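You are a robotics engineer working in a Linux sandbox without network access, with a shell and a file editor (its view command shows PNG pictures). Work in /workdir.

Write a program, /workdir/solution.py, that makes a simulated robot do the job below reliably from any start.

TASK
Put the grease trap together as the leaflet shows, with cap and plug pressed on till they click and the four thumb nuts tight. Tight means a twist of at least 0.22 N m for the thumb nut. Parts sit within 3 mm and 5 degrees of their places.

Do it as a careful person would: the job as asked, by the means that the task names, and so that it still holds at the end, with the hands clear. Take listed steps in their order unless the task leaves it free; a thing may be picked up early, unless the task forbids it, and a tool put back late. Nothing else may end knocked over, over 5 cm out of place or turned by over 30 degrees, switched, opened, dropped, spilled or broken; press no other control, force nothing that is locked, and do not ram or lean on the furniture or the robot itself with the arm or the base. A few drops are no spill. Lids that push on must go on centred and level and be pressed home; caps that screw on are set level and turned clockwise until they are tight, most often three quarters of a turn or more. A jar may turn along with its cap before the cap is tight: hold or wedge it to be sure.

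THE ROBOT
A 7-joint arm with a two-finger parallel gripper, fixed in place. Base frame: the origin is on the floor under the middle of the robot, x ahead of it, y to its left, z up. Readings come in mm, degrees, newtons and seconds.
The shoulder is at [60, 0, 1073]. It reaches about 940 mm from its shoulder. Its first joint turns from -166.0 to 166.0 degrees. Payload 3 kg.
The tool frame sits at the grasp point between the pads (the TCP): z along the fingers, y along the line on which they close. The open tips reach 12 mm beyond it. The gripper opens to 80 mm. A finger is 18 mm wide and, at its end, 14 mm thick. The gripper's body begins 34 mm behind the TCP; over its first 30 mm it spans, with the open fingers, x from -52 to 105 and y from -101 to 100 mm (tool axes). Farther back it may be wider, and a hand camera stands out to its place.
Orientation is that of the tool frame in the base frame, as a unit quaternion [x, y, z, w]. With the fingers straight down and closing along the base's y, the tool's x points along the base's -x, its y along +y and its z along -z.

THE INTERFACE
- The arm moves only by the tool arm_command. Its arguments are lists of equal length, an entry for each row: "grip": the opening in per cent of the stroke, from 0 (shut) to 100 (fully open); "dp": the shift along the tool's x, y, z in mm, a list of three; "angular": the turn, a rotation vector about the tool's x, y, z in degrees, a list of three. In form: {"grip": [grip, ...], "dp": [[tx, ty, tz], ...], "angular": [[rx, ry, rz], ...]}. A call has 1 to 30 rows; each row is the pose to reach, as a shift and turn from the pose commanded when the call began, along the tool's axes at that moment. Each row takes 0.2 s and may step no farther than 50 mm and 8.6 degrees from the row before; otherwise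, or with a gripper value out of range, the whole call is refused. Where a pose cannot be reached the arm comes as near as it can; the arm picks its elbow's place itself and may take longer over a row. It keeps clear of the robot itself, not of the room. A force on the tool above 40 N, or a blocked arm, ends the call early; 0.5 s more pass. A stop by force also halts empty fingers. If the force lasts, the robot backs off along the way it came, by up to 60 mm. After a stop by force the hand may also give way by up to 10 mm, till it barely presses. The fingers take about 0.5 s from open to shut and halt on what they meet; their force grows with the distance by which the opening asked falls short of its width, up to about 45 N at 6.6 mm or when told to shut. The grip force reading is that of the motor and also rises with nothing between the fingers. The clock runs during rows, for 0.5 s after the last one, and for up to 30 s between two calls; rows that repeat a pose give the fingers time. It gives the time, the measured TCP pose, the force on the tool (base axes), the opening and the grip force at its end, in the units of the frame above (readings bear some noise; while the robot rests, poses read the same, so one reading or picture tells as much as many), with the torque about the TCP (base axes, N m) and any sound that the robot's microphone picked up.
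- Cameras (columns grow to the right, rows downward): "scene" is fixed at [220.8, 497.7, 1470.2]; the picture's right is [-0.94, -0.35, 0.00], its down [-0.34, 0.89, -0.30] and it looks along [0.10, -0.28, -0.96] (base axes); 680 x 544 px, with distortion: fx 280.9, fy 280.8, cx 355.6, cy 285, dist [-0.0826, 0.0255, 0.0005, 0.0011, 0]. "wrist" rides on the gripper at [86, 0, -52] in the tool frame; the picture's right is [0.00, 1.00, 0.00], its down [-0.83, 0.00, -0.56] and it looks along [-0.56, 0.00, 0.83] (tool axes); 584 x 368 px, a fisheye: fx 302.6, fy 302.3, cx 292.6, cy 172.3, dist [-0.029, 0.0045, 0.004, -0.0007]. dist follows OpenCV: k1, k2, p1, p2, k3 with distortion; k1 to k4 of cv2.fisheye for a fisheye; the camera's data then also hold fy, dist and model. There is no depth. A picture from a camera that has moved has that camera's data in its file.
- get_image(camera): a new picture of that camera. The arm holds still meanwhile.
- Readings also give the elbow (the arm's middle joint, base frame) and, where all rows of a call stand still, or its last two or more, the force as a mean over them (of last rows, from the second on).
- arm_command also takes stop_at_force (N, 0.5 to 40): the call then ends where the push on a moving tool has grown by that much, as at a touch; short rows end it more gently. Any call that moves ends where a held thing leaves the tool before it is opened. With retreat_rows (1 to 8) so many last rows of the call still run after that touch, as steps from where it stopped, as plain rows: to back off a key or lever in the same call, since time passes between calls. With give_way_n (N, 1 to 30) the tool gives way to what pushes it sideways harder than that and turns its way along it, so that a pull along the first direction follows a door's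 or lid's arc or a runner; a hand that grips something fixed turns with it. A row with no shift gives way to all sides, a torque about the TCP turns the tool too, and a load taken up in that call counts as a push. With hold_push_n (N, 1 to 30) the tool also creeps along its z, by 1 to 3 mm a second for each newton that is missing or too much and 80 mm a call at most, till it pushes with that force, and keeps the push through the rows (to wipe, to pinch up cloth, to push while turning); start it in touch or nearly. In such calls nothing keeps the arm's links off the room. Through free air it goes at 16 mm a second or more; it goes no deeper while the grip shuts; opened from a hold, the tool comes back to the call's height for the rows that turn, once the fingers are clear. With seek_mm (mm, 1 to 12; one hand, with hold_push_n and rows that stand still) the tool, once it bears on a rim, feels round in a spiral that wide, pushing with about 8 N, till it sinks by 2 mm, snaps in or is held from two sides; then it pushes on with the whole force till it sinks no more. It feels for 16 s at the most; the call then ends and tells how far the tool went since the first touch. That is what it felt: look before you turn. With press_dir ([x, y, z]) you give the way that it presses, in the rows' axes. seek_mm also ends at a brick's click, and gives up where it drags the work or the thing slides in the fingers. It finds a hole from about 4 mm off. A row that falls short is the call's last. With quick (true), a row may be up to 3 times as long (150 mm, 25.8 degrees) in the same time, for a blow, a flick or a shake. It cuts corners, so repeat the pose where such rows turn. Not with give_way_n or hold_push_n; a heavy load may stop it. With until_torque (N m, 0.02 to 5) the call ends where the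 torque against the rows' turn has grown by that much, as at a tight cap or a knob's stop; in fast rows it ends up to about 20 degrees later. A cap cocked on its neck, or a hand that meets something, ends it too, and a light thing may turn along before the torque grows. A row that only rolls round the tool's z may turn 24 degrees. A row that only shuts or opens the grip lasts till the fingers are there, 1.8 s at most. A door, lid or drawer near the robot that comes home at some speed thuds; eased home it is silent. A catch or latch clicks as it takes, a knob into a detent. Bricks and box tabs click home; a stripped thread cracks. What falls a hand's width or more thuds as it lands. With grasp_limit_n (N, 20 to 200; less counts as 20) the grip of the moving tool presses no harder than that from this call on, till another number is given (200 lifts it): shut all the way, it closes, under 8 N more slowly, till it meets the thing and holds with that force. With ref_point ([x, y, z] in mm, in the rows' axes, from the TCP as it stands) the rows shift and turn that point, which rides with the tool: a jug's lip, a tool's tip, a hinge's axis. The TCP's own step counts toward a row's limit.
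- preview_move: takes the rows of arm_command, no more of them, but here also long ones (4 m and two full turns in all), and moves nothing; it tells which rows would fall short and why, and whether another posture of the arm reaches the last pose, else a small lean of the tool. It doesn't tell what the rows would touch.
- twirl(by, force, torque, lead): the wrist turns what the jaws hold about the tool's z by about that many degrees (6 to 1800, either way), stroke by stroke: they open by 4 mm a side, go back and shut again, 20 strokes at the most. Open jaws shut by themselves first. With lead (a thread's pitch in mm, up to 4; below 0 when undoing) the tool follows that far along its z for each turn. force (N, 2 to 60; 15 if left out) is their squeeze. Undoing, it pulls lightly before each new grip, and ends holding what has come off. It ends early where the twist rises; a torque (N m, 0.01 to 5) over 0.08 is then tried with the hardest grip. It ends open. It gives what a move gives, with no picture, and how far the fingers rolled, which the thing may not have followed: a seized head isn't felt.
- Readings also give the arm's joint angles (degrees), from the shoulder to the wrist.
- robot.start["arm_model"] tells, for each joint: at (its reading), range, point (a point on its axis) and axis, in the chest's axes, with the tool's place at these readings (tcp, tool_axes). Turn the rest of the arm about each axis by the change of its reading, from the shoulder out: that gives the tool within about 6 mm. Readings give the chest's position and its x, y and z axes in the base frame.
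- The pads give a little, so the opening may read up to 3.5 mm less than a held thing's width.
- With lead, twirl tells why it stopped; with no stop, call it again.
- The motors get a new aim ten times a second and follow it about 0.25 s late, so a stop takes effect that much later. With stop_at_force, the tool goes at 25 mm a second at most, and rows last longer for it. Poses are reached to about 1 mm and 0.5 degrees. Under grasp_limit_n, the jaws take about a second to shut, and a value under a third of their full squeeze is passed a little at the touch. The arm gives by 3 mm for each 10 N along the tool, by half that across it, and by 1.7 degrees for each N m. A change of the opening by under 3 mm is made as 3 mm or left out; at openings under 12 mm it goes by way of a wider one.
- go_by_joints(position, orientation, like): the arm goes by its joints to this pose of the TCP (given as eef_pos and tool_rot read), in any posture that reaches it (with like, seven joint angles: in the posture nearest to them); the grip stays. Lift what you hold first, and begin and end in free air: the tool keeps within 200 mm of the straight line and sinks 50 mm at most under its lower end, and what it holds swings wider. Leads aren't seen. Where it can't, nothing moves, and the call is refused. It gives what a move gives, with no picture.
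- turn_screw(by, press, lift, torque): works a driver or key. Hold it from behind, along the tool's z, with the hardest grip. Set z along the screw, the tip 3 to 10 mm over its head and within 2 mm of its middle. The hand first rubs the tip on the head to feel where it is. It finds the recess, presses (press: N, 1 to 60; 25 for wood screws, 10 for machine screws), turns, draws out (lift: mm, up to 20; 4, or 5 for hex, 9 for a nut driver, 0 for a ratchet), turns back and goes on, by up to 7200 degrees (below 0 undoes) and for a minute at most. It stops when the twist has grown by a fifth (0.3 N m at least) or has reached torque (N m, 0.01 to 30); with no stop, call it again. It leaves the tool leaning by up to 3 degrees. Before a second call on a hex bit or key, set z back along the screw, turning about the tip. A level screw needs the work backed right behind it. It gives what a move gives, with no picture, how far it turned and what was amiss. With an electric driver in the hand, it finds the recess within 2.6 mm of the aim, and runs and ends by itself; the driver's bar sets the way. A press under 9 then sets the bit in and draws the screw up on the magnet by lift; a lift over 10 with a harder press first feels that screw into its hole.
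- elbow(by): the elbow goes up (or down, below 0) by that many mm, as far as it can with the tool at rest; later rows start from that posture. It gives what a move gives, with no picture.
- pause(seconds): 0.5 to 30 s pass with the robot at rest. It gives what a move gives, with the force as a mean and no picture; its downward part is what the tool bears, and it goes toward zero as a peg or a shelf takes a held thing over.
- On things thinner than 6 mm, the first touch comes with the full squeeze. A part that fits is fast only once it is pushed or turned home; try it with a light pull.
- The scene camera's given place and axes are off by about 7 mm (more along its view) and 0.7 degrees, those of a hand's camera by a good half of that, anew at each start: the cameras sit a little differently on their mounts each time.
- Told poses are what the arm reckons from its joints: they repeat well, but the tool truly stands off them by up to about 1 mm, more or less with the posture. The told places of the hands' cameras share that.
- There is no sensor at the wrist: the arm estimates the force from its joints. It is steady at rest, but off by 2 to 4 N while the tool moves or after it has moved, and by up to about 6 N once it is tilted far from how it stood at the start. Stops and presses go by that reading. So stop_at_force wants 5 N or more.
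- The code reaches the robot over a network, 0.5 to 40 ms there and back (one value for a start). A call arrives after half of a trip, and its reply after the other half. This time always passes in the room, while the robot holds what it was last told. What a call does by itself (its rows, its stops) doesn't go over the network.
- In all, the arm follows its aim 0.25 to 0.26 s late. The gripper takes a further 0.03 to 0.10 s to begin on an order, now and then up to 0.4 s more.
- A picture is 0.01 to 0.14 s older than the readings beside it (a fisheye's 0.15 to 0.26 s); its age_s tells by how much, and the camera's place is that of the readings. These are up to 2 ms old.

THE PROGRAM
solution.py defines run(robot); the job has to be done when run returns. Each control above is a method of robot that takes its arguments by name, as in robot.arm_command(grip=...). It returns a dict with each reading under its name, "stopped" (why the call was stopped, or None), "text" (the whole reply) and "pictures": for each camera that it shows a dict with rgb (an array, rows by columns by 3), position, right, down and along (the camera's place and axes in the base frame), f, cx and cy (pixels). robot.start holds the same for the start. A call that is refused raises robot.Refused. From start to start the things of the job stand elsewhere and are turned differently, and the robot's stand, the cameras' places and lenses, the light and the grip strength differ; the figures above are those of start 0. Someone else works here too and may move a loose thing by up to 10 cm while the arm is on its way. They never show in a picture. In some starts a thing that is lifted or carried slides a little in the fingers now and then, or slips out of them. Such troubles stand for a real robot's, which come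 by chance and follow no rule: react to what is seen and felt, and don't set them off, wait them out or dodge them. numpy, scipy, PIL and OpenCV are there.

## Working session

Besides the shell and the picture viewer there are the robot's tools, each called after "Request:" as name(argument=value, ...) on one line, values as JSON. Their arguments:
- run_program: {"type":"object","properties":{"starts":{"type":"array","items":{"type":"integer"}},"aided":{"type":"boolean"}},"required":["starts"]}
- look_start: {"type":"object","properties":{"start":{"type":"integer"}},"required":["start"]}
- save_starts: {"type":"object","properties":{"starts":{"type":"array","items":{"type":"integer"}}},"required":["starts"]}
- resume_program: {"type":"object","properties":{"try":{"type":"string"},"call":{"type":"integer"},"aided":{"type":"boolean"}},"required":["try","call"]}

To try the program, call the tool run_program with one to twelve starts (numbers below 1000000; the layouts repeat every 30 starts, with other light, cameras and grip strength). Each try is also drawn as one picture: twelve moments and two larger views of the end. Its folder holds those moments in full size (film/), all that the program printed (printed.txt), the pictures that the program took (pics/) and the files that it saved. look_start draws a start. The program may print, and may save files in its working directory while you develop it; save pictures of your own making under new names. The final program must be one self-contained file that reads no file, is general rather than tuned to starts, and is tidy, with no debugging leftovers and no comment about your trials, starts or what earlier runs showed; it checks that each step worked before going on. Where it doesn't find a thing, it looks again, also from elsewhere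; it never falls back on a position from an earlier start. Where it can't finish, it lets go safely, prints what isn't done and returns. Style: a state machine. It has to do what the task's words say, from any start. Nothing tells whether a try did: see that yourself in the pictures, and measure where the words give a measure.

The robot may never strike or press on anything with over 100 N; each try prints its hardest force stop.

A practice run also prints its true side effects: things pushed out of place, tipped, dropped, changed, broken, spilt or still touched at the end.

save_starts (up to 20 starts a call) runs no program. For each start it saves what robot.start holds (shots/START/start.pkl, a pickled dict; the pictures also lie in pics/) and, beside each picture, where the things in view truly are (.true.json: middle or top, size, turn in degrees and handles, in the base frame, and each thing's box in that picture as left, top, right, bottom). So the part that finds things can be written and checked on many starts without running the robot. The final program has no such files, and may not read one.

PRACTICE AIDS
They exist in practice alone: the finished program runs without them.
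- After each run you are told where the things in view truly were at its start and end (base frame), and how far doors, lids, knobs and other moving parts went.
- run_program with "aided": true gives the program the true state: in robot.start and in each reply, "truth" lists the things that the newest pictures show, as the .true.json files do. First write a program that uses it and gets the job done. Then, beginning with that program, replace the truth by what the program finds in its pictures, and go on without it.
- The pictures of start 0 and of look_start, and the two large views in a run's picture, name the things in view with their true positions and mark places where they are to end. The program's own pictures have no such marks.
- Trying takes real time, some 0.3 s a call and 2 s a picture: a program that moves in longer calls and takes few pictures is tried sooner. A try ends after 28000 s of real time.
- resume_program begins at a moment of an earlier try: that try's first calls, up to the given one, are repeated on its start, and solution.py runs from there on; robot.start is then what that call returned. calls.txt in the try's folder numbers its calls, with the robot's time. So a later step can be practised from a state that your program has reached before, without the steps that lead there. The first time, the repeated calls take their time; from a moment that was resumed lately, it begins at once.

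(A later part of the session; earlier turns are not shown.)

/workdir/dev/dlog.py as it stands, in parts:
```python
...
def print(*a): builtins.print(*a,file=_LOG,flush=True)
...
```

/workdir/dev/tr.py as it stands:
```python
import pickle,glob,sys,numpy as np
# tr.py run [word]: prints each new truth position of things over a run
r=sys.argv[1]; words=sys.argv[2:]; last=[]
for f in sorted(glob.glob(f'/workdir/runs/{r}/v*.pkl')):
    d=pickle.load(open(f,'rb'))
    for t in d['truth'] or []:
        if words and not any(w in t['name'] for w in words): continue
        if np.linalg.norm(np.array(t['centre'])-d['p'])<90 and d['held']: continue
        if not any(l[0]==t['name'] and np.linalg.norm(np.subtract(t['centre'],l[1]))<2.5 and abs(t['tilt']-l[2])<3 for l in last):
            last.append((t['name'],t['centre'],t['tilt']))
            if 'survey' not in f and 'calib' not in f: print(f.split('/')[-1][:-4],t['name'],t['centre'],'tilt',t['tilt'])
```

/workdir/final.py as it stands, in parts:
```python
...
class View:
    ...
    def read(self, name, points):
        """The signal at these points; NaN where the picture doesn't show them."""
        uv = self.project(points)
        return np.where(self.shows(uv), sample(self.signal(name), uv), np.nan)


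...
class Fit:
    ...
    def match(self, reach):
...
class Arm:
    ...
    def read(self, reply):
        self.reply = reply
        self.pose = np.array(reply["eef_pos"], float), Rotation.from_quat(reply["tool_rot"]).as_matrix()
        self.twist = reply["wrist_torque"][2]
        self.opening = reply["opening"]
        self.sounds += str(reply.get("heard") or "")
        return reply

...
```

```bash
cd /workdir; cat dev/vlib.py; cat dev/crop.py; cat src/c_find.py
```

```text
import sys,glob,pickle,time,os
for f in sorted(glob.glob('/workdir/src/[a-e]*.py')): exec(compile(open(f).read(),f,'exec'))
np.set_printoptions(precision=2,suppress=True,linewidth=170)
def load(f,mount=None,told=False):
    d=pickle.load(open(f,'rb'))
    if d['pic']['rgb'].ndim<3: d['pic']['rgb']=cv2.imdecode(d['pic']['rgb'],1)
    mount=d.get('mount',np.zeros(6)) if mount is None else mount
    v=View(d['pic'],d['p'],d['opening'],mount); v.d=d; v.name=f
    if told: v.told=(np.array(d['pic']['position']),v.told[1]); v.remount(mount)
    return v
def truth(run):
    T={}
    for t in pickle.load(open(run+'/truth.pk','rb')): T.setdefault(t['name'],[]).append(standing(*t['centre'][:2],t['yaw']))
    return T
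def draw(v,model,pose,sc=3,crop=None,mask=False):
    im=np.clip(v.rgb[:,:,::-1],0,255); im=(255*(im/255.)**.75).astype(np.uint8)
    if mask: im[v.clear==0]//=2
    im=cv2.resize(im,None,fx=sc,fy=sc,interpolation=cv2.INTER_CUBIC); pts=[]
    for e in model(carry(inverse(pose),v.eye)):
        uv=(v.project(carry(pose,e.points))+.5)*sc-.5; pts.append(uv); cl=trace(v,pose,e,2.5)[2]
        for p,c in zip(uv,cl): cv2.circle(im,tuple(np.round(p).astype(int)),1,(0,255,0) if c>.5 else (0,0,255),-1)
    if crop:
        c=np.vstack(pts).mean(0); im=cv2.getRectSubPix(im,crop,tuple(map(float,c)))
    return im
def tile(ims,cols,out='tmp/a.png'):
    ims=list(ims)
    while len(ims)%cols: ims.append(np.zeros_like(ims[0]))
    cv2.imwrite(out,np.vstack([np.hstack(ims[k:k+cols]) for k in range(0,len(ims),cols)]))
def pp(pose): return np.r_[pose[0],bearing(pose[1][:,0])]

def shapefit(items,make,x0,reaches=(6,4,3,2,2,2),prior=None,verbose=True,mount=None):
    """items: (view,pose); make(x,eye,k)->edges. fits the shape parameters; mount(x,k) may give the mount of item k"""
    x=np.array(x0,float)+1e-3; x0=x.copy(); pr=np.full(len(x),20.) if prior is None else np.array(prior,float)
    three=make.__code__.co_argcount==3
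    mk=(lambda x,e,k:make(x,e,k)) if three else (lambda x,e,k:make(x,e))
    for reach in reaches:
        M=[]
        for k,(v,pose) in enumerate(items):
            if mount: v.remount(mount(x,k))
            eye=carry(inverse(pose),v.eye); es=mk(x,eye,k); tr=[trace(v,pose,e,reach) for e in es]
            f,n,cl,sh=[np.concatenate(p) for p in zip(*tr)]
            M.append((v,pose,eye,f,n,cl*np.concatenate([np.full(len(e.points),e.weight) for e in es])))
        def res(x):
            r=[]
            for k,(v,pose,eye,found,normal,cl) in enumerate(M):
                if mount: v.remount(mount(x,k))
                P=np.vstack([e.points for e in mk(x,eye,k)]); r.append(((v.project(carry(pose,P))-found)*normal).sum(1))
            return np.concatenate(r)
        r=res(x); J=np.column_stack([(res(x+1e-5*e)-r)*1e5 for e in np.eye(len(x))]); cl=np.concatenate([m[-1] for m in M]); st=0*x; sc=max(.5,reach/4)
        for wd in (3*sc,2*sc,sc,sc,sc):
            w=cl/(1+((r+J@st)/wd)**2)**2; H=(J.T*w)@J+np.diag(pr**-2)
            st=-np.linalg.solve(H,(J.T*w)@r+(x-x0)/pr**2)
        x=x+st
    r=res(x)
    if verbose: print(x,'\nsd',np.sqrt(np.diag(np.linalg.inv(H)))*.4,'med',np.median(np.abs(r[cl>.5])))
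    return x
exec(open('dev/vlib.py').read())
# crop.py x,y,z halfsize_mm cols files...
P=np.array(list(map(float,sys.argv[1].split(',')))); half=float(sys.argv[2]); ims=[]
for f in sys.argv[4:]:
    if ',' in f: P=np.array(list(map(float,f.split(',')))); continue
    v=load(f); uv=v.project(P)
    if not (0<uv[0]<584 and 0<uv[1]<368): continue
    r=half*302/np.linalg.norm(P-v.eye); im=(255*(np.clip(v.d['pic']['rgb'][:,:,::-1],0,255)/255.)**.75).astype(np.uint8)
    s=150/r; im=cv2.warpAffine(im,np.array([[s,0,150-s*uv[0]],[0,s,150-s*uv[1]]]),(300,300),flags=cv2.INTER_CUBIC)
    cv2.putText(im,f.split('/')[-1][:-4],(4,16),0,.5,(0,255,255),1); ims.append(im)
tile(ims[:18],int(sys.argv[3]))

# ---------------------------------------------------------------- what the things look like
# Each thing has its frame in the middle of its foot, x along its length. The trap's and the lid's x point to OUT.

RIM_X, RIM_Y, RIM_Z = 134.6, 79.65, 152.5
FLOOR_Z, LEDGE_Z, STUD_Z = 8.0, 66.0, 176.0
SOCKET = np.array([99.2, 0.0, 38.0])
STUDS = [(x, y) for x in (-80.0, 80.0) for y in (-98.0, 98.0)]
LID_Z, LID_TOP, PLUG_X = 152.0, 5.0, -88.0
LID_X, LID_Y, ON_LID = 139.1, 111.1, TABLE + LID_Z + LID_TOP


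def rim_edges(eye):
    return frame_edges((0, 0, RIM_Z), RIM_X, RIM_Y, "light", "ridge", margin=6.0)


def empty_trap_edges(eye):
    crossing = SOCKET + (eye - SOCKET) * (RIM_Z - SOCKET[2]) / (eye[2] - SOCKET[2])
    if abs(crossing[0]) > RIM_X - 20 or abs(crossing[1]) > RIM_Y - 20:
        return rim_edges(eye)
    return rim_edges(eye) + [arc_edge(SOCKET, 22.9, "blue", middle=bearing(SOCKET - eye), span=170, count=20),
                             arc_edge(SOCKET, 18.6, "blue", middle=bearing(eye - SOCKET), span=150, count=16, hole=True)]


def lid_edges(eye):
    edges = frame_edges((0, 0, LID_TOP), LID_X, LID_Y, "light", "jumps", margin=14.0, spacing=7.0)
    edges += [arc_edge((x * 127.1, y * 99.1, LID_TOP), 12.0, "light", "jumps", middle=bearing((x, y)), span=90, count=4)
              for x in (-1, 1) for y in (-1, 1)]
    edges += frame_edges((-118.2, -45, LID_TOP), 15.0, 9.2, "red", margin=1.0, spacing=3.0)
    edges += frame_edges((112.0, -45, LID_TOP), 18.0, 9.2, "blue", margin=1.0, spacing=3.0)
    return edges


def bare_lid_edges(eye):
    holes = [arc_edge((x, y, LID_TOP), 4.5, "dark", count=10) for x, y in STUDS]
    return lid_edges(eye) + holes + [arc_edge((PLUG_X, 0, LID_TOP), 12.4, "dark", count=14)]


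def plate_edges(eye, colour):
    edges = block_edges(eye, (-77.2, -2.1, 22.0), (77.2, 2.1, 139.0), colour, spacing=6.0)
    if abs(eye[1]) < 8 and abs(eye[0]) > 79:
        end = np.sign(eye[0])
        edges += [line_edge((77.2 * end, -1, 0), (77.2 * end, 1, 0), (end, 0, -1), colour, weight=3.0),
                  line_edge((77 * end, -1, 139), (77 * end, 1, 139), (end, 0, 1), colour, "jumps", 2.0)]
    return edges


def basket_edges(eye):
    return (frame_edges((0, 0, 51.0), 73.0, 35.4, "light", "ridge", 0.5, margin=4.0)
            + block_edges(eye, (-24.4, -5.6, 54.2), (24.4, 5.6, 77.4), "red", spacing=2.5))


def pipe_edges(eye):
    edges = turned_edges(eye, [Drum(0.0, 118.0, 18.0, "light")], "jumps")
    for z, way in ((0.0, -1), (118.0, 1)):
        if way * unit(eye - UP * z)[2] > 0.5:
            edges += [arc_edge(UP * z, 18.0, "light", middle=bearing(eye), span=180, count=14),
                      arc_edge(UP * z, 14.45, "light", count=28, hole=True)]
    return edges


def washer_edges(eye):
    return (turned_edges(eye, [Drum(0.0, 9.0, 13.1, "light")], "jumps")
            + [arc_edge((0, 0, 9), 4.4, "light", count=12, hole=True),
               arc_edge((0, 0, 9), 12.8, "light", middle=bearing(eye), span=130, count=10)])


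def standing_washer_edges(eye):
    """A washer on its edge, x downwards: the top of its rim is brighter than its faces and the bench."""
    arcs = [arc_edge(UP * z, 12.8, "light", middle=180, span=110, count=14) for z in (0, 9)]
    return washer_edges(eye)[:-2] + [Edge(arc.points, arc.along, UP * way, "light") for arc, way in zip(arcs, (-1, 1))]


def hub_edges(eye):
    """The brass hub under a nut's knob, which shows against any background while the nut is held."""
    return [arc_edge((0, 0, 0), 8.2, "yellow", middle=bearing(eye), span=150, count=20)]


# ---------------------------------------------------------------- spotting things in a picture


def from_above(view, name, z, fineness=190):
    """The signal on a level, as seen from straight above: the picture, its points, and their spacing."""
    height = view.eye[2] - z
    step = max(1.0, height / fineness)
    middle = view.eye + unit(at_height(view.axes[:, 2], 0.0)) * 0.6 * height
    line = np.arange(-1.25 * height, 1.25 * height, step)
    points = np.stack(np.broadcast_arrays(middle[0] + line[None], middle[1] + line[:, None], z), -1)
    return view.read(name, points).astype(np.float32), points, step


def peaks(score, least, spacing, count):
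    tops = np.argwhere((score >= cv2.dilate(score, np.ones((spacing, spacing)))) & (score > least))
    return sorted(map(tuple, tops), key=lambda at: -score[at])[:count]


def spot_rings(view, z, signal, rings):
    """Places on a level that look like these rings, given as (outer radius, value), with the likeness."""
    image, points, step = from_above(view, signal, z)
    shown = np.isfinite(image).astype(np.float32)
    image = {"light": np.log(np.abs(image) + 12), "black": image / 80}.get(signal, image)
    image = np.nan_to_num(image - np.nanmean(image))
    half = int(rings[-1][0] / step)
    radius = np.hypot(*np.mgrid[-half:half + 1, -half:half + 1]) * step
    window = (radius <= rings[-1][0]).astype(np.float32)
    window /= window.sum()
    pattern = np.select([radius <= outer for outer, _ in rings], [value for _, value in rings]).astype(np.float32)
    share = cv2.filter2D(shown, -1, window)

    def mean(picture, kernel=1.0):
        return cv2.filter2D(picture, -1, kernel * window) / np.maximum(share, 0.1)

    level, model = mean(image), mean(shown, pattern)
    spread = (np.abs(mean(image ** 2) - level ** 2) + 0.05 ** 2) * (np.abs(mean(shown, pattern ** 2) - model ** 2) + 1e-4)
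    score = (mean(image, pattern) - level * model) / np.sqrt(spread) * np.clip(5 * share - 3.3, 0, 1)
    return [(standing(*points[at][:2]), float(score[at])) for at in peaks(score, 0.42, half | 1, 14)]


def patches(view, colour, z):
    """The outlines of the patches of a colour, laid on a level."""
    mask = ((view.signal("is " + colour) > 0.5) & (view.clear > 0)).astype(np.uint8)
    outlines = [c[:, 0] for c in cv2.findContours(mask, cv2.RETR_EXTERNAL, cv2.CHAIN_APPROX_NONE)[0] if len(c) > 12]
    return [view.on_level(c, z)[:, :2].astype(np.float32) for c in outlines if view.rays(c)[:, 2].max() < -0.25]


def sides(outline, tolerance):
    corner = cv2.approxPolyDP(cv2.convexHull(outline), tolerance, True)[:, 0].astype(float)
    return sorted(zip(corner, np.roll(corner, 1, 0)), key=lambda side: -apart(*side))


def spot_plate(view, z, colour):
    guesses = []
    for outline in patches(view, colour, z + 139):
        for a, b in [side for side in sides(outline, 3.5) if 125 < apart(*side) < 300][:4]:
            for end, way in ((a, unit(b - a)), (b, unit(a - b))):
                guesses.append((standing(*(end + 77 * way), bearing(way)), 1.0))
    return guesses


def spot_basket(view, z):
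    return [(standing(*cv2.minAreaRect(outline)[0], bearing(a - b)), 1.0) for outline in patches(view, "red", z + 67)
            if 350 < cv2.contourArea(outline) < 3200 for a, b in sides(outline, 2.0)[:3]]


def spot_lid(view, z):
    red, blue = ([np.array(cv2.minAreaRect(outline)[0]) for outline in patches(view, colour, z + LID_TOP)
                  if 200 < cv2.contourArea(cv2.convexHull(outline)) < 1100] for colour in ("red", "blue"))
    return [(standing(*((a + b) / 2 + yawed(bearing(b - a))[:2, :2] @ [3.1, 45.0]), bearing(b - a)), 1.0)
            for a in red for b in blue if abs(apart(a, b) - 230) < 14]


def best_turned(image, points, step, yaws, rate, count):
    """Rates a picture in each of these turns; the best places, each with its turn."""
    size, found = len(image), []
    for yaw in yaws:
        turning = cv2.getRotationMatrix2D((size / 2, size / 2), yaw, 1.0)
        _, best, _, at = cv2.minMaxLoc(rate(cv2.warpAffine(image, turning, (size, size))))
        column, row = cv2.invertAffineTransform(turning) @ [*at, 1.0]
        found.append((best, standing(*(points[0, 0, :2] + step * np.array([column, row])), yaw)))
    return [(pose, 1.0) for _, pose in sorted(found, key=lambda f: -f[0])[:count]]


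def spot_rim(view, z):
    """The rectangles of the rim's size that have the most thin bright line along their sides."""
    image, points, step = from_above(view, "light", z + RIM_Z, 110)
    shown = cv2.erode(np.isfinite(image).astype(np.uint8), np.ones((7, 7)))
    line = np.clip(cv2.morphologyEx(np.nan_to_num(image), cv2.MORPH_TOPHAT, np.ones((4, 4))) / 14, 0, 1)
    line = np.where(shown, cv2.dilate(line, np.ones((2, 2))), 0.25).astype(np.float32)
    long, short = round(RIM_X / step), round(RIM_Y / step)

    def rate(turned):
        rows, columns = cv2.blur(turned, (2 * long, 1)), cv2.blur(turned, (1, 2 * short))
        return np.roll(rows, short, 0) * np.roll(rows, -short, 0) * np.roll(columns, long, 1) * np.roll(columns, -long, 1)

    return best_turned(line, points, step, np.arange(0.0, 180.0, 1.5), rate, 4)


def spot_lying_pipe(view, z):
    """The bars of the pipe's size that have the clearest edges all round."""
    image, points, step = from_above(view, "light", z + 18, 150)
    long, short = round(59 / step), round(18.5 / step)

    def rate(turned):
        across, along = (np.clip(np.abs(np.nan_to_num(np.gradient(turned, axis=k))) / 5, 0, 1) for k in (0, 1))
        rows = cv2.dilate(cv2.blur(across * (1 - along), (2 * long, 1)), np.ones((3, 1)))
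        columns = cv2.dilate(cv2.blur(along, (1, short)), np.ones((1, 7)))
        return np.roll(rows, short, 0) * np.roll(rows, -short, 0) * np.sqrt(np.roll(columns, long, 1) * np.roll(columns, -long, 1))

    return best_turned(image, points, step, np.arange(0.0, 180.0, 3.0), rate, 8)


# ---------------------------------------------------------------- the kinds of thing


def ring(radius, heights, centre=(0.0, 0.0)):
    angle = np.linspace(0, 2 * np.pi, int(radius) + 3, endpoint=False)
    return np.array([[centre[0] + radius * np.cos(a), centre[1] + radius * np.sin(a), z] for a in angle for z in heights])


def fence(half_x, half_y, heights, centre=(0.0, 0.0)):
    flat = np.vstack([edge.points for edge in frame_edges((*centre, 0), half_x, half_y, "", margin=-2.0, spacing=7.0)])
    return np.vstack([flat + UP * z for z in heights])


@dataclass(eq=False)
class Kind:
    name: str
    edges: object            # its outline, as seen from a place
    spot: object             # guesses of its pose in a picture
    body: np.ndarray         # points on its surface
    period: float            # the turn after which it is the same again; 0 if it is round
    width: float = 0.0       # between the jaws
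    hold: float = 0.0        # the TCP's height over its foot
    floor: float = 2.0       # the height over its foot that the finger tips must stay above
    leeway: float = 0.0      # how far along its length it may be taken off its middle
    foot: float = TABLE      # the height at which it waits
    count: int = 1
    lobes: int = 0
    tilts: tuple = ()        # how it can lie when it has fallen over
    spot_fallen: object = None    # guesses of its pose then
    waist: float = 0.0       # the place on its axis at which it is taken then

    def __post_init__(self):
        self.extent = np.array([at_height(self.body.min(0), 0.0), self.body.max(0)])
        self.size, self.height = np.hypot(*self.extent[1, :2]), self.extent[1, 2]

    def outline(self, pose):
        return standing_washer_edges if self is WASHER and tilt(pose) > 45 else self.edges


def by_rings(height, signal, *rings):
    return lambda view, z: spot_rings(view, z + height, signal, rings)


def plate(name, colour):
    return Kind(name, lambda eye: plate_edges(eye, colour), lambda view, z: spot_plate(view, z, colour),
                fence(77, 2, np.linspace(7, 139, 12)), 180, 4.0, 131.0, leeway=45.0, foot=TABLE + 8)


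def knob(name, stem, head, likeness, width, hold, floor, count=1):
    """A lobed head on a short stem."""
    spot = by_rings(18, likeness, (head.radius, 1), (head.radius + 9, 0))
    return Kind(name, lambda eye: turned_edges(eye, (head, stem)), spot,
                np.vstack([ring(width / 2, (head.low, head.top)), ring(stem.radius, [0.0])]), 0, width, hold, floor,
                count=count, lobes=head.lobes, tilts=(54, 90, 180), spot_fallen=spot, waist=(head.low + head.top) / 2)


STUD_POINTS = np.vstack([ring(4, (158, 167, STUD_Z), stud) for stud in STUDS])
TRAP = Kind("trap", rim_edges, spot_rim, np.vstack(
    [fence(RIM_X + 1.5, RIM_Y + 1.5, np.linspace(8, 152, 13)), STUD_POINTS]
    + [fence(16, 14, (152,), stud) for stud in STUDS]
    + [fence(14, 27, np.linspace(72, 132, 6), (x, 0)) for x in (-150, 150)]), 180)
SCREEN, WEIR, SCUM = plate("screen plate", "green"), plate("weir plate", "yellow"), plate("scum plate", "blue")
PLATES = SCREEN, WEIR, SCUM
RACK = fence(86, 22, (0, 20))    # the share of the plates' stand that is round one plate
BASKET = Kind("basket", basket_edges, spot_basket,
              np.vstack([fence(74, 37, (15, 27, 39, 51)), fence(24, 6, (66, 78))]), 180, 12.0, 77.0, 56.0, 10.0)
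PIPE = Kind("dip pipe", pipe_edges, by_rings(118, "light", (14.4, 0), (18, 1), (22, 0)), ring(18, np.linspace(0, 118, 11)),
            0, 36.0, 120.0, tilts=(90,), spot_fallen=spot_lying_pipe, waist=100.0)
CAP = knob("cap", Drum(0, 10, 14, "blue"), Drum(10, 25.5, 19.8, "blue", 12, 1.0), "is blue", 40.0, 29.0, 11.4)
PLUG = knob("plug", Drum(0, 7.5, 12, "orange"), Drum(7.5, 23.5, 18.8, "orange", 10, 1.2), "is orange", 38.0, 26.0, 9.5)
LID = Kind("lid", bare_lid_edges, spot_lid,
           np.vstack([fence(LID_X, LID_Y, (LID_TOP,)), fence(39, 8, (20, 33))]), 360, 16.0, 23.0, 7.0, 12.0)
WASHER = Kind("washer", washer_edges, by_rings(9, "light", (4.4, 0.4), (13, 1), (19, 0)), ring(13, (0, 9)),
              0, 26.0, 13.7, 1.7, count=4, tilts=(90,), spot_fallen=by_rings(20, "light", (9, 1), (19, 0)), waist=4.5)
NUT = knob("thumb nut", Drum(0, 13.6, 8.2, "yellow"), Drum(13.6, 26, 17, "black", 6, 3.4), "black", 36.0, 23.0, 2.0, 4)
PRESSED = PIPE, CAP, PLUG
FALLEN = 25.0                # the tilt beyond which a part counts as lying
PARTS = [SCREEN, WEIR, SCUM, BASKET, PIPE, CAP, LID, PLUG, WASHER, NUT]


def best_of(fits):
    return max(fits, key=lambda fit: fit.support)


def middle_of(kind, pose):
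    return carry(pose, UP * kind.height / 2)


def fit_part(kind, views, guess, shift, rise=0.0, lean=0.0, reaches=(7, 4, 2.5)):
    """The fit near a guess; lobes are tried in two turns."""
    spin = 10.0 if kind.lobes else (shift / 2 if kind.period else 0.0)
    return best_of(Fit(views, kind.outline(guess), spun(guess, angle), (shift, shift, rise, lean, lean, spin), reaches)
                   for angle in ((0, 180 / kind.lobes) if kind.lobes else (0,)))


def fit_fallen(kind, views, middle, heading, z):
    """The best fit among the ways in which a part can lie on a level, about this middle."""
    fits, half_lobe = [], 180 / kind.lobes if kind.lobes else 0.0
    for angle in kind.tilts:
        for way in [0] if kind is PIPE else (0, half_lobe) if angle == 180 else range(0, 360, 45):
            axes = yawed(heading + way) @ turn([0, angle, 0]) @ yawed(half_lobe)
            guess = at_height(middle - axes[:, 2] * kind.height / 2, z - (kind.body @ axes[2]).min()), axes
            fits.append(Fit(views, kind.outline(guess), guess, (5, 5, 0, 0, 0, 15), (8, 4, 2.5), axes=np.eye(3)))
    return best_of(fits)


def fit_askew(kind, views, guess):
    """The best fit of a plate, the basket or the lid that leans on something, its top about where the guess has it."""
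    top = UP * kind.height
    guesses = [compose(guess, (top - turn([lean, 0, 0]) @ top, turn([lean, 0, 0])))
               for lean in (range(-24, 25, 12) if kind in PLATES else [0])]
    return best_of(fit_part(kind, views, guess, 8.0, 10.0, 8.0, (12, 8, 4, 2.5)) for guess in guesses)


def askew_fits(kind, view, views, z):
    """Such fits wherever one of the pictures has a likeness of the part, on a level or propped up over it."""
    fits = [fit_askew(kind, views, (at_height(place, z + rise), axes))
            for rise in ([0] if kind in PLATES else [0, 20]) for (place, axes), _ in kind.spot(view, z + rise)]
    return [fit for fit in fits if tilt(fit.pose) < FALLEN]


def sightings(kind, view, z, slack=0.0, fallen=False):
    """Things of a kind that a picture shows on a level, give or take the slack: (pose, score), the best first."""
    fits = [(fit_part(kind, [view], (at_height(place, z), axes), 6.0, slack, slack / 8), likeness)
            for (place, axes), likeness in kind.spot(view, z) if apart(place, SHOULDER) < 1000]
    upright = [fit.pose[0] for fit, _ in fits if fit.support > 0.7]
    for (place, axes), likeness in kind.spot_fallen(view, z) if fallen and kind.tilts else []:
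        if likeness > 0.55 and apart(place, SHOULDER) < 1000 and all(apart(place, other) > 15 for other in upright):
            fits.append((fit_fallen(kind, [view], place, bearing(axes[:, 0]), z), min(0.9 * likeness, 0.8)))
    if fallen and kind.period and not upright:
        fits += [(fit, 0.8) for fit in askew_fits(kind, view, [view], z)]
    kept = []
    for pose, score in sorted(((fit.pose, fit.support * likeness * min(1.0, fit.shown / 0.7)) for fit, likeness in fits),
                              key=lambda sighting: -sighting[1]):
        middle = middle_of(kind, pose)
        if score > 0.3 and all(apart(middle, middle_of(kind, other)) > (60 if kind.period else 20) for other, _ in kept):
            kept.append((pose, score))
    return kept
```

```bash
cd /workdir; sed -n 150,296p src/b_view.py; python3 dev/crop.py 565,497,850 70 3 runs/033_start140/v039_lost.pkl runs/033_start140/v040_retake.pkl runs/033_start140/v041_retake.pkl
```

```text
                inset = 0.08 * (ends[1] - ends[0])
                edges.append(line_edge(ends[0] + inset, ends[1] - inset, outward, signal, "falls", weight, spacing))
    return edges


@dataclass
class Drum:
    """A stretch of a turned part: its heights, its radius, the signal that shows it, and its lobes."""
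    low: float
    top: float
    radius: float
    signal: str
    lobes: int = 0
    depth: float = 0.0

    def size(self, angle):
        return self.radius - self.depth * (1 - np.cos(self.lobes * angle)) / 2

    def contains(self, points):
        x, y, z = np.moveaxis(points, -1, 0)
        return (z > self.low) & (z < self.top) & (np.hypot(x, y) < self.size(np.arctan2(y, x)))

    def outline(self, eye):
        """Points where its surface turns away from the eye, with the edge's direction and the way out."""
        angle = np.linspace(0, 2 * np.pi, 8 * self.lobes or 2 * int(self.radius), endpoint=False)[:, None] + 0.05
        out = np.hstack([np.cos(angle), np.sin(angle), 0 * angle])
        along = unit(np.cross(UP, out) * self.size(angle) - out * self.depth * self.lobes * np.sin(self.lobes * angle) / 2)
        rim, normal = out * self.size(angle), np.cross(along, UP)
        facing = ((eye - rim) * normal).sum(1)
        parts = [np.stack([rim + UP * z, along, normal + UP * way])[:, (facing > 0) != ((eye[2] - z) * way > 0)]
                 for z, way in ((self.low, -1), (self.top, 1))]
        neighbours = np.array([np.roll(facing, 1), np.roll(facing, -1)])
        flanks = ((neighbours * facing < 0) & (np.abs(facing) <= np.abs(neighbours))).any(0)
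        heights = np.linspace(self.low + 2, self.top - 2, min(int((self.top - self.low) / 3.5), 11))
        parts += [np.stack([rim + UP * z, 0 * rim + UP, normal])[:, flanks] for z in heights]
        return np.concatenate(parts, axis=1)


def turned_edges(eye, drums, kind="falls"):
    """The outline of a turned part from any side, less what the part itself hides."""
    edges = []
    for drum in drums:
        points, along, outward = drum.outline(eye)
        ray = unit(points - eye)
        depths = np.arange(-36.0, 36.0, 2.0)
        beside = points + 0.6 * unit(outward - ray * (outward * ray).sum(1)[:, None])
        probes = beside[:, None] + ray[:, None] * depths[:, None]
        hidden = [other.contains(probes) & ((depths < 0) | (other.signal == drum.signal)) for other in drums]
        free = ~np.any(hidden, axis=(0, 2))
        edges += [Edge(points[free], along[free], outward[free], drum.signal, kind)] if free.any() else []
    return edges


def trace(view, pose, edge, reach):
    """Looks across an edge by so many pixels: where it was seen, the normal there, and how clearly."""
    points = carry(pose, edge.points)
    uv = view.project(points)
    along = unit(view.project(points + 0.5 * edge.along @ pose[1].T) - uv + 1e-9)
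    normal = along[:, ::-1] * [1, -1]
    outward = ((view.project(points + 0.5 * edge.outward @ pose[1].T) - uv) * normal).sum(1) * 2
    normal *= np.where(outward < 0, -1, 1)[:, None]
    offsets = np.arange(-reach, reach + 0.01, 0.25 if reach < 5 else 0.5)
    image = view.signal(edge.signal)

    def profile(shift):
        return sample(image, uv[:, None] + normal[:, None] * (offsets + shift)[..., None])

    if edge.kind == "ridge":
        side = np.clip(2.0 * np.abs(outward), 2.0, 7.0)[:, None]
        inside, outside = profile(-side), profile(side)
        top = (profile(-0.2 * side) + profile(0.2 * side)) / 2
        response = np.minimum(top - inside, top - outside) + 0.1 * (top - inside)
    else:
        response = profile(-1.0) - profile(1.0)
        response = np.abs(response) if edge.kind == "jumps" else response
    best = (response * (1 - 0.4 * (offsets / reach) ** 2)).argmax(1).clip(1, len(offsets) - 2)
    rows = np.arange(len(uv))
    for _ in range(2):
        best = (best + np.argmax([response[rows, best + k] for k in (-1, 0, 1)], axis=0) - 1).clip(1, len(offsets) - 2)
    before, peak, after = (response[rows, best + k] for k in (-1, 0, 1))
    bend = np.minimum(before - 2 * peak + after, -1e-6)
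    offset = offsets[best] + np.clip(0.5 * (before - after) / bend, -1, 1) * (offsets[1] - offsets[0])
    found = uv + normal * offset[:, None]
    shown = view.shows(uv) & view.shows(uv + 3 * normal) & view.shows(uv - 3 * normal)
    clarity = np.clip((peak - 2.0) / 8.0, 0, 1) * (peak >= np.maximum(before, after)) * shown
    return found, normal, clarity, shown


class Fit:
    """Moves a model until its edges lie on those of the pictures.

    model(eye) gives the edges that show from a place; freedom gives, for shifts along the axes (the model's, unless
    others are given) and turns about them, how far off the guess may be (0 holds it). With a mount, the camera's
    error is found as well.
    """

    def __init__(self, views, model, guess, freedom, reaches=(8, 5, 3, 2), mount=None, axes=None):
        self.views, self.model, self.guess, self.mount = views, model, guess, mount
        self.axes = guess[1] if axes is None else axes
        spread = np.array([*freedom, *([0] * 6 if mount is None else [3, 3, 6, 0.5, 0.5, 0.5])], float)
        self.free = np.flatnonzero(spread)
        self.spread = spread[self.free]
        self.change = np.zeros(12)
        self.pose = self.apply(self.change)
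        for reach in reaches:
            self.match(reach)
            self.solve(max(0.5, reach / 4))
        self.match(2.5)
        close = np.abs(self.misses(self.change)) < 1.2
        self.shown = float(self.visible.mean())
        self.support = float((self.clarity * close).sum() / max((self.weights * self.visible).sum(), 1e-6))

    def apply(self, change):
        if self.mount is not None:
            for view in self.views:
                view.remount(self.mount + change[6:])
        return self.guess[0] + self.axes @ change[:3], turn(self.axes @ change[3:6]) @ self.guess[1]

    def match(self, reach):
        self.matches, columns = [], []
        for view in self.views:
            edges = self.model(carry(inverse(self.pose), view.eye))
            traces = [trace(view, self.pose, edge, reach) for edge in edges]
            found, normal, clarity, shown = (np.concatenate(part) for part in zip(*traces))
            weights = np.concatenate([np.full(len(edge.points), edge.weight) for edge in edges])
            self.matches.append((view, np.vstack([edge.points for edge in edges]), found, normal))
            columns.append((clarity * weights, weights, shown))
        self.clarity, self.weights, self.visible = (np.concatenate(part) for part in zip(*columns))

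    def misses(self, change):
        pose = self.apply(change)
        return np.concatenate([((view.project(carry(pose, points)) - found) * normal).sum(1)
                               for view, points, found, normal in self.matches])

    def solve(self, scale):
        miss = self.misses(self.change)
        slopes = np.column_stack([(self.misses(self.change + 0.01 * np.eye(12)[k]) - miss) * 100 for k in self.free])
        step = np.zeros(len(self.free))
        for width in (3 * scale, 2 * scale, scale, scale, scale):
            weight = self.clarity / (1 + ((miss + slopes @ step) / width) ** 2) ** 2
            step = -np.linalg.solve((slopes.T * weight) @ slopes + np.diag(self.spread ** -2.0),
                                    (slopes.T * weight) @ miss + self.change[self.free] / self.spread ** 2)
        self.change[self.free] += step
        self.pose = self.apply(self.change)

    def support_in(self, view):
        return Fit([view], self.model, self.pose, [0.01] * 6, ()).support
```

View /workdir/tmp/a.png

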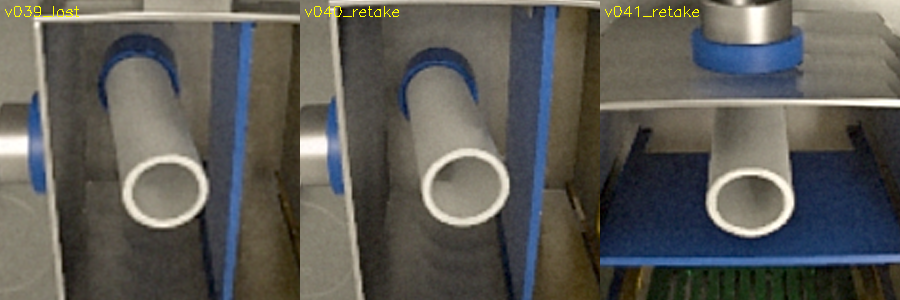

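```bash
cd /workdir; awk '/tighten thumb/{c++} c>=5' runs/033_start119/log.txt | grep -v "fit\b\|fit_part\|truth" | cut -c1-170 | head -80
```

```text
[1354s c589 2418r] tighten thumb nut 
    look v105_tighten [ 775.9  174.2 1009.8] spin -0 err [-0.3 -0.3 -0.2] q3 -12.0
      >> 1370.9 [805.3 182.2 929.1] [ 0.6 -0.8  1.4] open 34.2 ['stopped in row 10: the torque grew by the amount asked; the commanded pose is now the measured one']
      load -0.04 turned 2174 step 5 t 1370.9 F [ 0.6 -0.8  1.4] open 34.2 d [-0.4 -0.1  0.1] da 0.0
      load 0.30 turned 2177 step 3 t 1371.8 F [-1.5 -1.1  2.4] open 34.2 d [-0.4 -0.1  0.1] da 1.3
      load 0.36 turned 2180 step 3 t 1372.7 F [2.2 0.1 0.9] open 34.2 d [-0.3  0.1 -0. ] da 1.6
      load 0.49 turned 2183 step 3 t 1373.6 F [2.4 1.4 1.2] open 34.2 d [-0.5  0.1  0. ] da 1.6
      load 0.61 turned 2186 step 3 t 1374.6 F [-0.1 -0.5  0.4] open 34.2 d [-0.5  0.2  0. ] da 1.8
[1377s c603 2498r] check thumb nut sounds 
    look v106_check [ 776.8  174.5 1009.9] spin 1 err [ 0.4 -0.6 -0.1] q3 -9.9
[1383s c605 2502r] tighten thumb nut 
    look v107_tighten [ 579.9   18.9 1009.4] spin 1 err [ 1.6 -2.9 -0.6] q3 -15.7
      >> 1400.4 [610.3  21.  928.3] [-0.5 -0.2  1.2] open 34.2 ['stopped in row 10: the torque grew by the amount asked; the commanded pose is now the measured one']
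      load -0.44 turned 2174 step 5 t 1400.4 F [-0.5 -0.2  1.2] open 34.2 d [ 1.4 -2.  -0.7] da 0.0
      load 0.55 turned 2177 step 3 t 1401.3 F [ 5.2 -4.9  0.8] open 34.2 d [ 1.3 -1.9 -0.7] da 1.3
      load 0.48 turned 2180 step 3 t 1402.2 F [ 4.7 -3.9  1.4] open 34.2 d [ 1.1 -1.9 -0.7] da 1.4
      load 0.36 turned 2183 step 3 t 1403.2 F [ 5.  -3.1  0.6] open 34.2 d [ 0.8 -1.6 -0.7] da 1.7
[1406s c618 2574r] check thumb nut sounds 
    look v108_check [ 579.5   21.2 1010. ] spin 1 err [ 0.3 -0.3  0. ] q3 -17.8
[1411s c620 2578r] tighten thumb nut 
    look v109_tighten [ 773.6   22.8 1009.5] spin 1 err [-0.5  2.2 -0.5] q3 -18.4
      >> 1427.6 [804.3  23.5 929.3] [-2.1 -1.5  1.7] open 34.9 ['stopped in row 8: the torque grew by the amount asked; the commanded pose is now the measured one']
      load -0.46 turned 2166 step 5 t 1427.6 F [-2.1 -1.5  1.7] open 34.9 d [0.5 2.  0.4] da 0.0
      load 0.36 turned 2169 step 3 t 1428.5 F [1.9 3.7 1.2] open 34.9 d [0.4 2.1 0.3] da 1.1
      load 0.21 turned 2172 step 3 t 1429.4 F [0.4 4.5 1.7] open 34.9 d [0.  2.5 0.3] da 1.0
      load 0.35 turned 2175 step 3 t 1430.3 F [-1.3  4.1  2.6] open 34.4 d [-0.5  3.   0.3] da 1.0
      load 0.26 turned 2178 step 3 t 1431.2 F [0.6 2.1 0.2] open 34.3 d [-0.1  2.7  0.3] da 0.8
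      load 0.48 turned 2181 step 3 t 1432.1 F [4.5 3.1 0.1] open 34.2 d [0.1 2.7 0.4] da 1.4
      load 0.41 turned 2184 step 3 t 1433.1 F [1.8 4.6 1.3] open 34.2 d [0.  2.9 0.4] da 1.3
      load 0.65 turned 2187 step 3 t 1434.0 F [4.6 4.  0.7] open 34.2 d [0.  3.1 0.4] da 1.4
[1437s c637 2650r] check thumb nut sounds 
    look v110_check [ 773.4   20.  1010. ] spin 0 err [-0.7 -0.5  0. ] q3 -17.4
[1442s c639 2669r] tighten thumb nut 
    look v111_tighten [ 579.   170.2 1009.1] spin 0 err [-1.2 -1.3 -0.9] q3 -11.1
      >> 1460.5 [608.5 182.5 929.8] [2.9 0.1 0.5] open 34.4 ['stopped in row 15: the torque grew by the amount asked; the commanded pose is now the measured one']
      load -0.21 turned 2193 step 5 t 1460.5 F [2.9 0.1 0.5] open 34.4 d [-1.1  1.7 -0.3] da 0.0
      load 0.70 turned 2196 step 3 t 1461.4 F [-0.6  2.8  1.3] open 34.3 d [-1.   1.8 -0.3] da 1.9
      load 0.69 turned 2199 step 3 t 1462.3 F [0.3 0.9 0. ] open 34.4 d [-0.8  1.  -0.1] da 2.0
      load 0.73 turned 2202 step 3 t 1463.2 F [2.8 1.5 0.6] open 34.9 d [-0.1  0.4 -0. ] da 1.7
[1466s c652 2760r] check thumb nut sounds 
    look v112_check [ 580.6  171.6 1010.3] spin 0 err [-0.1 -0.3  0.3] q3 -10.2
[1471s c654 2763r] finish  
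The grease trap is together.
SUMMARY 2764 r 1472.2 s back_off:lid left 0
```

```bash
cd /workdir; cat dev/probe_s.py; cat dev/wz.py; ls runs | sed 's/_start.*//' | sort | uniq -c | tr '\n' ' '
```

```text
def run(robot):
    job=Job(robot); d=pickle.load(open('/workdir/runs/027_start137/v092_tighten.pkl','rb')) if False else None
    job.mount=np.array(MOUNT); job.bench.trap=standing(*TRAPP)
    a=job.arm; a.gap=48.0; a.send([a.aim]); a.line(shifted(a.aim,UP*40),10)
    steps=leaflet(job.bench.trap); job.bench.done=steps[:]
    held=Grasp(Thing(NUT,standing(400,0)),0.0).held()
    for k,step in enumerate(steps[-4:]):
        place,axes=step.target(job.bench.trap)
        yaws=plan_placing(step,job.bench,held)[1]
        t=Thread(a,held,bearing(axes[:,0])+yaws,place[2]); t.turned=1750.0 if k else 2170.0
        t.foot=at_height(place,place[2]+6.8-t.turned*1.25/360)
        job.steps.append(Step(NUT,step.seat,thread=t))
    job.steps.append(job.steps.pop(0))
    chk=job.check
    def check():
        T=robot.get_image(camera='scene')['truth']
        builtins.print(job.thread.turned,job.thread.tight,' '.join('%s %.0f,%.0f,%.0f/%.0f'%(t['name'].split()[-1][0],*t['centre'],t['yaw']) for t in T if any(w in t['name'] for w in ('washer','nut','lid'))))
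        return chk()
    job.check=check
    job.survey=job.tighten
    job.run()
exec(open('dev/vlib.py').read())
r=sys.argv[1]; P=list(map(float,sys.argv[2].split(','))); last=None
for f in sorted(glob.glob(f'runs/{r}/v*.pkl')):
    d=pickle.load(open(f,'rb'))
    for t in d['truth'] or []:
        if 'washer' in t['name'] and t['centre'][2]>890 and apart(t['centre'],P)<45 and t['centre'][2]<920:
            tr=[(u['centre'][:2],u['yaw']) for u in d['truth'] if u['name']=='grease trap']
            cur=(t['centre'],t['yaw'],t['tilt'],tr)
            if cur!=last: print('  ',f.split('/')[-1][:-4],*cur, carry(inverse(d['trap']),t['centre'])[:2] if d.get('trap') else '')
            last=cur
      1 002       1 004       1 005       1 006       1 007       3 008       1 009       1 010       1 011       1 012       1 013       1 014       1 015       1 016       1 017       4 018       1 019      12 020       1 021       1 022      12 023       1 024       1 025       1 026      12 027       1 028       1 029       1 030       1 031      12 032      12 033 
```

```bash
cd /workdir; python3 dev/wz.py 033_start119 610,184 | cut -c1-200; echo; python3 dev/tr.py 027_start137 washer nut | tail -12; python3 dev/crop.py 610,180,910 40 6 runs/033_start119/v10[3-9]*.pkl runs/033_start119/v11*.pkl
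```

```text
   v075_check [610.0, 184.0, 902.0] 85.0 0 [([707.0, 102.0], -90.0)] [-80.16 -97.29]
   v080_check [610.0, 184.0, 902.0] 86.0 0 [([708.0, 103.0], -90.0)] [-80.7  -97.58]
   v085_check [609.0, 184.0, 902.0] 85.0 0 [([707.0, 103.0], -90.0)] [-81.49 -97.35]
   v091_check [610.0, 184.0, 902.0] 86.0 0 [([708.0, 104.0], -90.0)] [-79.45 -96.83]
   v096_check [609.0, 184.0, 902.0] 86.0 0 [([707.0, 103.0], -90.0)] [-80.24 -98.3 ]
   v102_check [610.0, 184.0, 902.0] 86.0 0 [([707.0, 103.0], -90.0)] [-80.44 -96.13]
   v104_check [609.0, 184.0, 902.0] 86.0 0 [([707.0, 103.0], -90.0)] [-80.16 -98.27]
   v106_check [610.0, 184.0, 902.0] 86.0 0 [([707.0, 103.0], -90.0)] [-79.52 -97.47]
   v108_check [609.0, 183.0, 901.0] 86.0 0 [([707.0, 103.0], -90.0)] [-79.04 -98.74]
   v110_check [611.0, 173.0, 909.0] 100.0 0 [([707.0, 103.0], -90.0)] [-70.1  -94.98]
   v112_check [604.0, 174.0, 908.0] 57.0 1 [([707.0, 103.0], -90.0)] [ -70.95 -102.5 ]

v056_check nylon washer [451.0, 604.0, 902.0] tilt 0
v061_check nylon washer [423.0, 352.0, 902.0] tilt 0
v066_check nylon washer [564.0, 489.0, 902.0] tilt 0
v071_check nylon washer [312.0, 466.0, 902.0] tilt 0
v081_check thumb nut [423.0, 352.0, 920.0] tilt 0
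v086_check thumb nut [563.0, 489.0, 920.0] tilt 0
v091_check thumb nut [311.0, 466.0, 920.0] tilt 0
v093_check nylon washer [433.0, 353.0, 909.0] tilt 1
v095_check nylon washer [430.0, 344.0, 907.0] tilt 0
```

View /workdir/tmp/a.png

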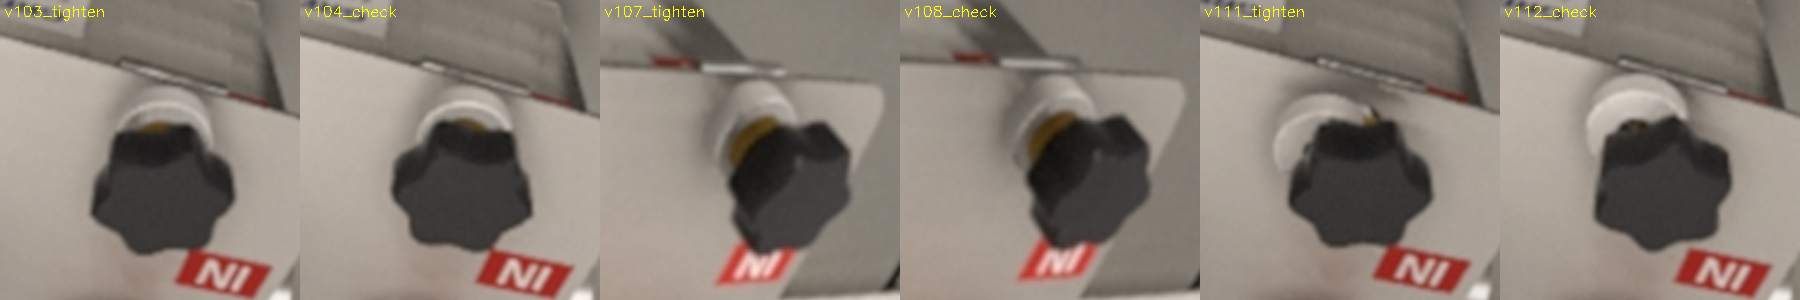

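```bash
cd /workdir; awk '/tighten thumb/{c++} c==1' runs/027_start137/log.txt | grep -v "fit\b\|fit_part\|truth" | cut -c1-170 | tail -22; sed -n '618,640p' runs/033_start119/calls.txt | cut -c1-300
```

```text
[1212s c534 1780r] tighten thumb nut 
    look v092_tighten [ 434.4  580.6 1009.7] spin -0 err [ 0.5 -0.1 -0.3] q3 0.9
      load 0.09 turned 1890 step 5 t 1236.3 F [ -2.7 -11.    1.3] open 34.2 d [ 0.4 -3.  -0. ] da -0.1
      load 0.00 turned 2030 step 5 t 1242.7 F [-4.2 -5.1  1.3] open 34.2 d [-1.7 -0.1 -0.8] da -0.0
      load 0.02 turned 2030 step 22 t 1247.4 F [-0.6 -0.3 -0.8] open 48.3 d [ 0.  -0.3 -0.7] da -0.0
      load 0.07 turned 2170 step 5 t 1255.1 F [ 0.3 -4.3 -0.1] open 35.0 d [-0.2 -1.5 -0.9] da 0.2
      >> 1257.5 [451.2 605.4 928.5] [-0.6 -0.8  0.3] open 34.2 ['stopped in row 7: the torque grew by the amount asked; the commanded pose is now the measured one']
      load -0.28 turned 2200 step 5 t 1257.5 F [-0.6 -0.8  0.3] open 34.2 d [ 0.1  0.4 -0.7] da 0.0
      load 0.59 turned 2203 step 3 t 1258.5 F [ 0.5 -0.5  0. ] open 34.2 d [ 0.1  0.1 -0.7] da 1.9
      load 0.28 turned 2206 step 3 t 1260.2 F [ 0.7 -0.6 -2.4] open 34.6 d [ 0.1 -0.1 -0.6] da 1.1
      load 0.57 turned 2209 step 3 t 1261.1 F [ 0.9  0.2 -3.9] open 34.6 d [ 0.2 -0.  -0.4] da 1.4
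[1265s c556 1936r] check thumb nut sounds 
    look v093_check [ 434.8  579.4 1010.1] spin -0 err [ 0.  -0.5  0.1] q3 1.2
618 1411.2 s arm_command
619 1411.2 s get_image
620 1413.6 s arm_command
621 1413.6 s get_image
622 1420.3 s arm_command
623 1421.6 s arm_command
624 1424.2 s arm_command
625 1425.1 s arm_command
626 1427.6 s arm_command
627 1428.5 s arm_command
628 1429.4 s arm_command
629 1430.3 s arm_command
630 1431.2 s arm_command
631 1432.1 s arm_command
632 1433.1 s arm_command
633 1434.0 s arm_command
634 1434.7 s arm_command
635 1435.6 s arm_command
636 1436.7 s arm_command
637 1442.2 s arm_command
638 1442.3 s get_image
639 1445.0 s arm_command
640 1445.0 s get_image
```

```bash
cd /workdir; python3 - <<'E'
import glob,re,numpy as np
rows=[]
for f in sorted(glob.glob('runs/033_start*/log.txt')):
    L=open(f).read().split('\n'); cur=None
    for l in L:
        if '] tighten' in l or '] check' in l:
            if cur and any(c[2]==3 for c in cur): 
                s=[c for c in cur if c[2]==3]; stop=[c for c in cur if c[2]==5]
                print(f[5:17],'stop at',[c[1] for c in stop][-1:], 'load',[c[0] for c in stop][-1:],'| loads',[c[0] for c in s],'da',[c[3] for c in s])
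            cur=[] if '] tighten' in l else None
        m=re.match(r'\s+load (\S+) turned (\d+) step (\d+) .* da (\S+)',l)
        if m and cur is not None: cur.append((float(m[1]),int(m[2]),int(m[3]),float(m[4])))
E
```

```text
033_start116 stop at [2174] load [-0.22] | loads [0.61, 0.36, 0.58] da [1.8, 1.9, 2.1]
033_start116 stop at [2161] load [0.15] | loads [0.36, 0.45, 0.24, 0.48, 0.4, 0.5] da [0.7, 0.8, 1.0, 0.9, 1.3, 1.3]
033_start116 stop at [2174] load [0.0] | loads [0.61, 0.68, 0.52] da [1.4, 1.3, 1.5]
033_start116 stop at [2162] load [0.11] | loads [0.09, 0.32, 0.18, 0.29, 0.48, 0.62] da [0.4, 0.6, 0.8, 0.6, 1.0, 1.0]
033_start119 stop at [2174] load [-0.04] | loads [0.3, 0.36, 0.49, 0.61] da [1.3, 1.6, 1.6, 1.8]
033_start119 stop at [2174] load [-0.44] | loads [0.55, 0.48, 0.36] da [1.3, 1.4, 1.7]
033_start119 stop at [2166] load [-0.46] | loads [0.36, 0.21, 0.35, 0.26, 0.48, 0.41, 0.65] da [1.1, 1.0, 1.0, 0.8, 1.4, 1.3, 1.4]
033_start119 stop at [2193] load [-0.21] | loads [0.7, 0.69, 0.73] da [1.9, 2.0, 1.7]
033_start120 stop at [2164] load [0.17] | loads [0.38, 0.47, 0.46] da [1.2, 1.6, 1.5]
033_start120 stop at [2175] load [-0.2] | loads [0.46, 0.62, 0.47] da [1.2, 1.2, 1.3]
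033_start120 stop at [2174] load [0.04] | loads [0.26, 0.48, 0.39, 0.54] da [0.9, 0.7, 0.9, 0.9]
033_start120 stop at [2172] load [-0.12] | loads [0.3, 0.65, 0.49] da [1.2, 1.8, 1.7]
033_start122 stop at [2164] load [0.01] | loads [0.46, 0.44, 0.53] da [1.0, 1.0, 1.1]
033_start122 stop at [2169] load [-0.07] | loads [0.63, 0.68, 0.65] da [1.1, 1.2, 1.5]
033_start122 stop at [2164] load [-0.1] | loads [0.45, 0.45, 0.6] da [0.9, 1.0, 1.3]
033_start123 stop at [2174] load [0.07] | loads [0.53, 0.85, 0.59] da [1.3, 1.4, 1.5]
033_start123 stop at [2174] load [-0.3] | loads [0.66, 0.64, 0.71] da [1.4, 1.6, 1.8]
033_start123 stop at [2178] load [-0.16] | loads [0.71, 0.74, 0.71] da [1.4, 1.5, 1.5]
033_start123 stop at [2168] load [-0.15] | loads [0.58, 0.29, 0.57] da [0.9, 1.1, 1.2]
033_start126 stop at [2171] load [-0.27] | loads [0.36, 0.28, 0.39, 0.35, 0.6] da [1.2, 1.4, 1.4, 1.5, 1.5]
033_start126 stop at [2179] load [-0.15] | loads [0.59, 0.33, 0.52] da [1.6, 1.8, 1.9]
033_start126 stop at [2184] load [-0.61] | loads [0.57, 0.52, 0.69] da [1.9, 1.8, 1.6]
033_start126 stop at [2202] load [-0.54] | loads [0.47, 0.66, 0.71] da [2.3, 2.2, 2.2]
033_start135 stop at [2176] load [0.43] | loads [0.18, 0.53, 0.21, 0.32, 0.44, 0.61] da [1.2, 1.5, 1.2, 1.0, 1.3, 1.6]
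033_start135 stop at [2170] load [-0.15] | loads [0.45, 0.65, 0.66] da [1.3, 1.6, 1.4]
033_start135 stop at [2184] load [-0.37] | loads [0.59, 0.55, 0.86] da [1.9, 1.9, 1.8]
033_start135 stop at [2174] load [0.0] | loads [0.37, 0.71, 0.54] da [1.2, 1.3, 1.2]
033_start136 stop at [2177] load [0.13] | loads [0.71, 0.35, 0.53] da [2.2, 2.2, 1.9]
033_start136 stop at [2175] load [-0.38] | loads [0.64, 0.59, 0.57] da [1.3, 1.6, 1.4]
033_start136 stop at [2157] load [0.22] | loads [1.21, 0.9, 0.97] da [2.2, 1.8, 1.8]
033_start136 stop at [2175] load [-0.15] | loads [0.51, 0.34, 0.33, 0.57, 0.58] da [1.4, 1.4, 1.6, 1.7, 1.7]
033_start140 stop at [2175] load [0.02] | loads [0.62, 0.44, 0.6] da [1.8, 1.8, 1.9]
033_start140 stop at [2169] load [-0.37] | loads [0.2, 0.43, 0.48, 0.39] da [1.2, 1.1, 1.4, 1.6]
033_start140 stop at [2165] load [0.0] | loads [0.28, 0.18, 0.47, 0.69] da [0.7, 0.8, 0.8, 0.9]
033_start140 stop at [2171] load [-0.14] | loads [0.24, 0.55, 0.3, 0.42] da [1.1, 1.6, 1.5, 1.3]
033_start145 stop at [2168] load [0.22] | loads [0.11, 0.34, 0.38, 0.18, 0.78] da [1.0, 1.3, 1.4, 1.4, 1.6]
033_start145 stop at [2172] load [0.03] | loads [0.27, 0.62, 0.47] da [1.5, 1.6, 1.8]
033_start145 stop at [2173] load [-0.1] | loads [0.38, 0.44, 0.39, 0.52] da [1.4, 1.3, 1.6, 1.8]
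033_start147 stop at [2175] load [-0.42] | loads [0.58, 0.38, 0.79] da [1.2, 1.0, 1.5]
033_start147 stop at [2175] load [-0.46] | loads [0.55, 0.46, 0.43] da [1.5, 1.7, 2.1]
033_start147 stop at [2170] load [0.08] | loads [0.28, 0.5, 0.57] da [0.9, 0.9, 1.2]
033_start147 stop at [2161] load [-0.08] | loads [0.0, 0.3, 0.44, 0.39, 0.37, 0.23, 0.55, 0.86] da [0.9, 0.8, 1.1, 1.2, 1.4, 1.3, 1.5, 1.7]
033_start148 stop at [2167] load [-0.31] | loads [0.64, 0.66, 0.54] da [1.6, 1.5, 1.6]
033_start148 stop at [2171] load [-0.36] | loads [0.07, 0.01, -0.13, 0.36, 0.53, 0.55] da [1.0, 1.2, 0.9, 1.3, 1.3, 1.4]
033_start148 stop at [2188] load [-0.34] | loads [0.57, 0.51, 0.64] da [1.4, 1.6, 1.7]
033_start148 stop at [2173] load [-0.49] | loads [0.55, 0.27, 0.58] da [1.4, 1.4, 1.8]
```

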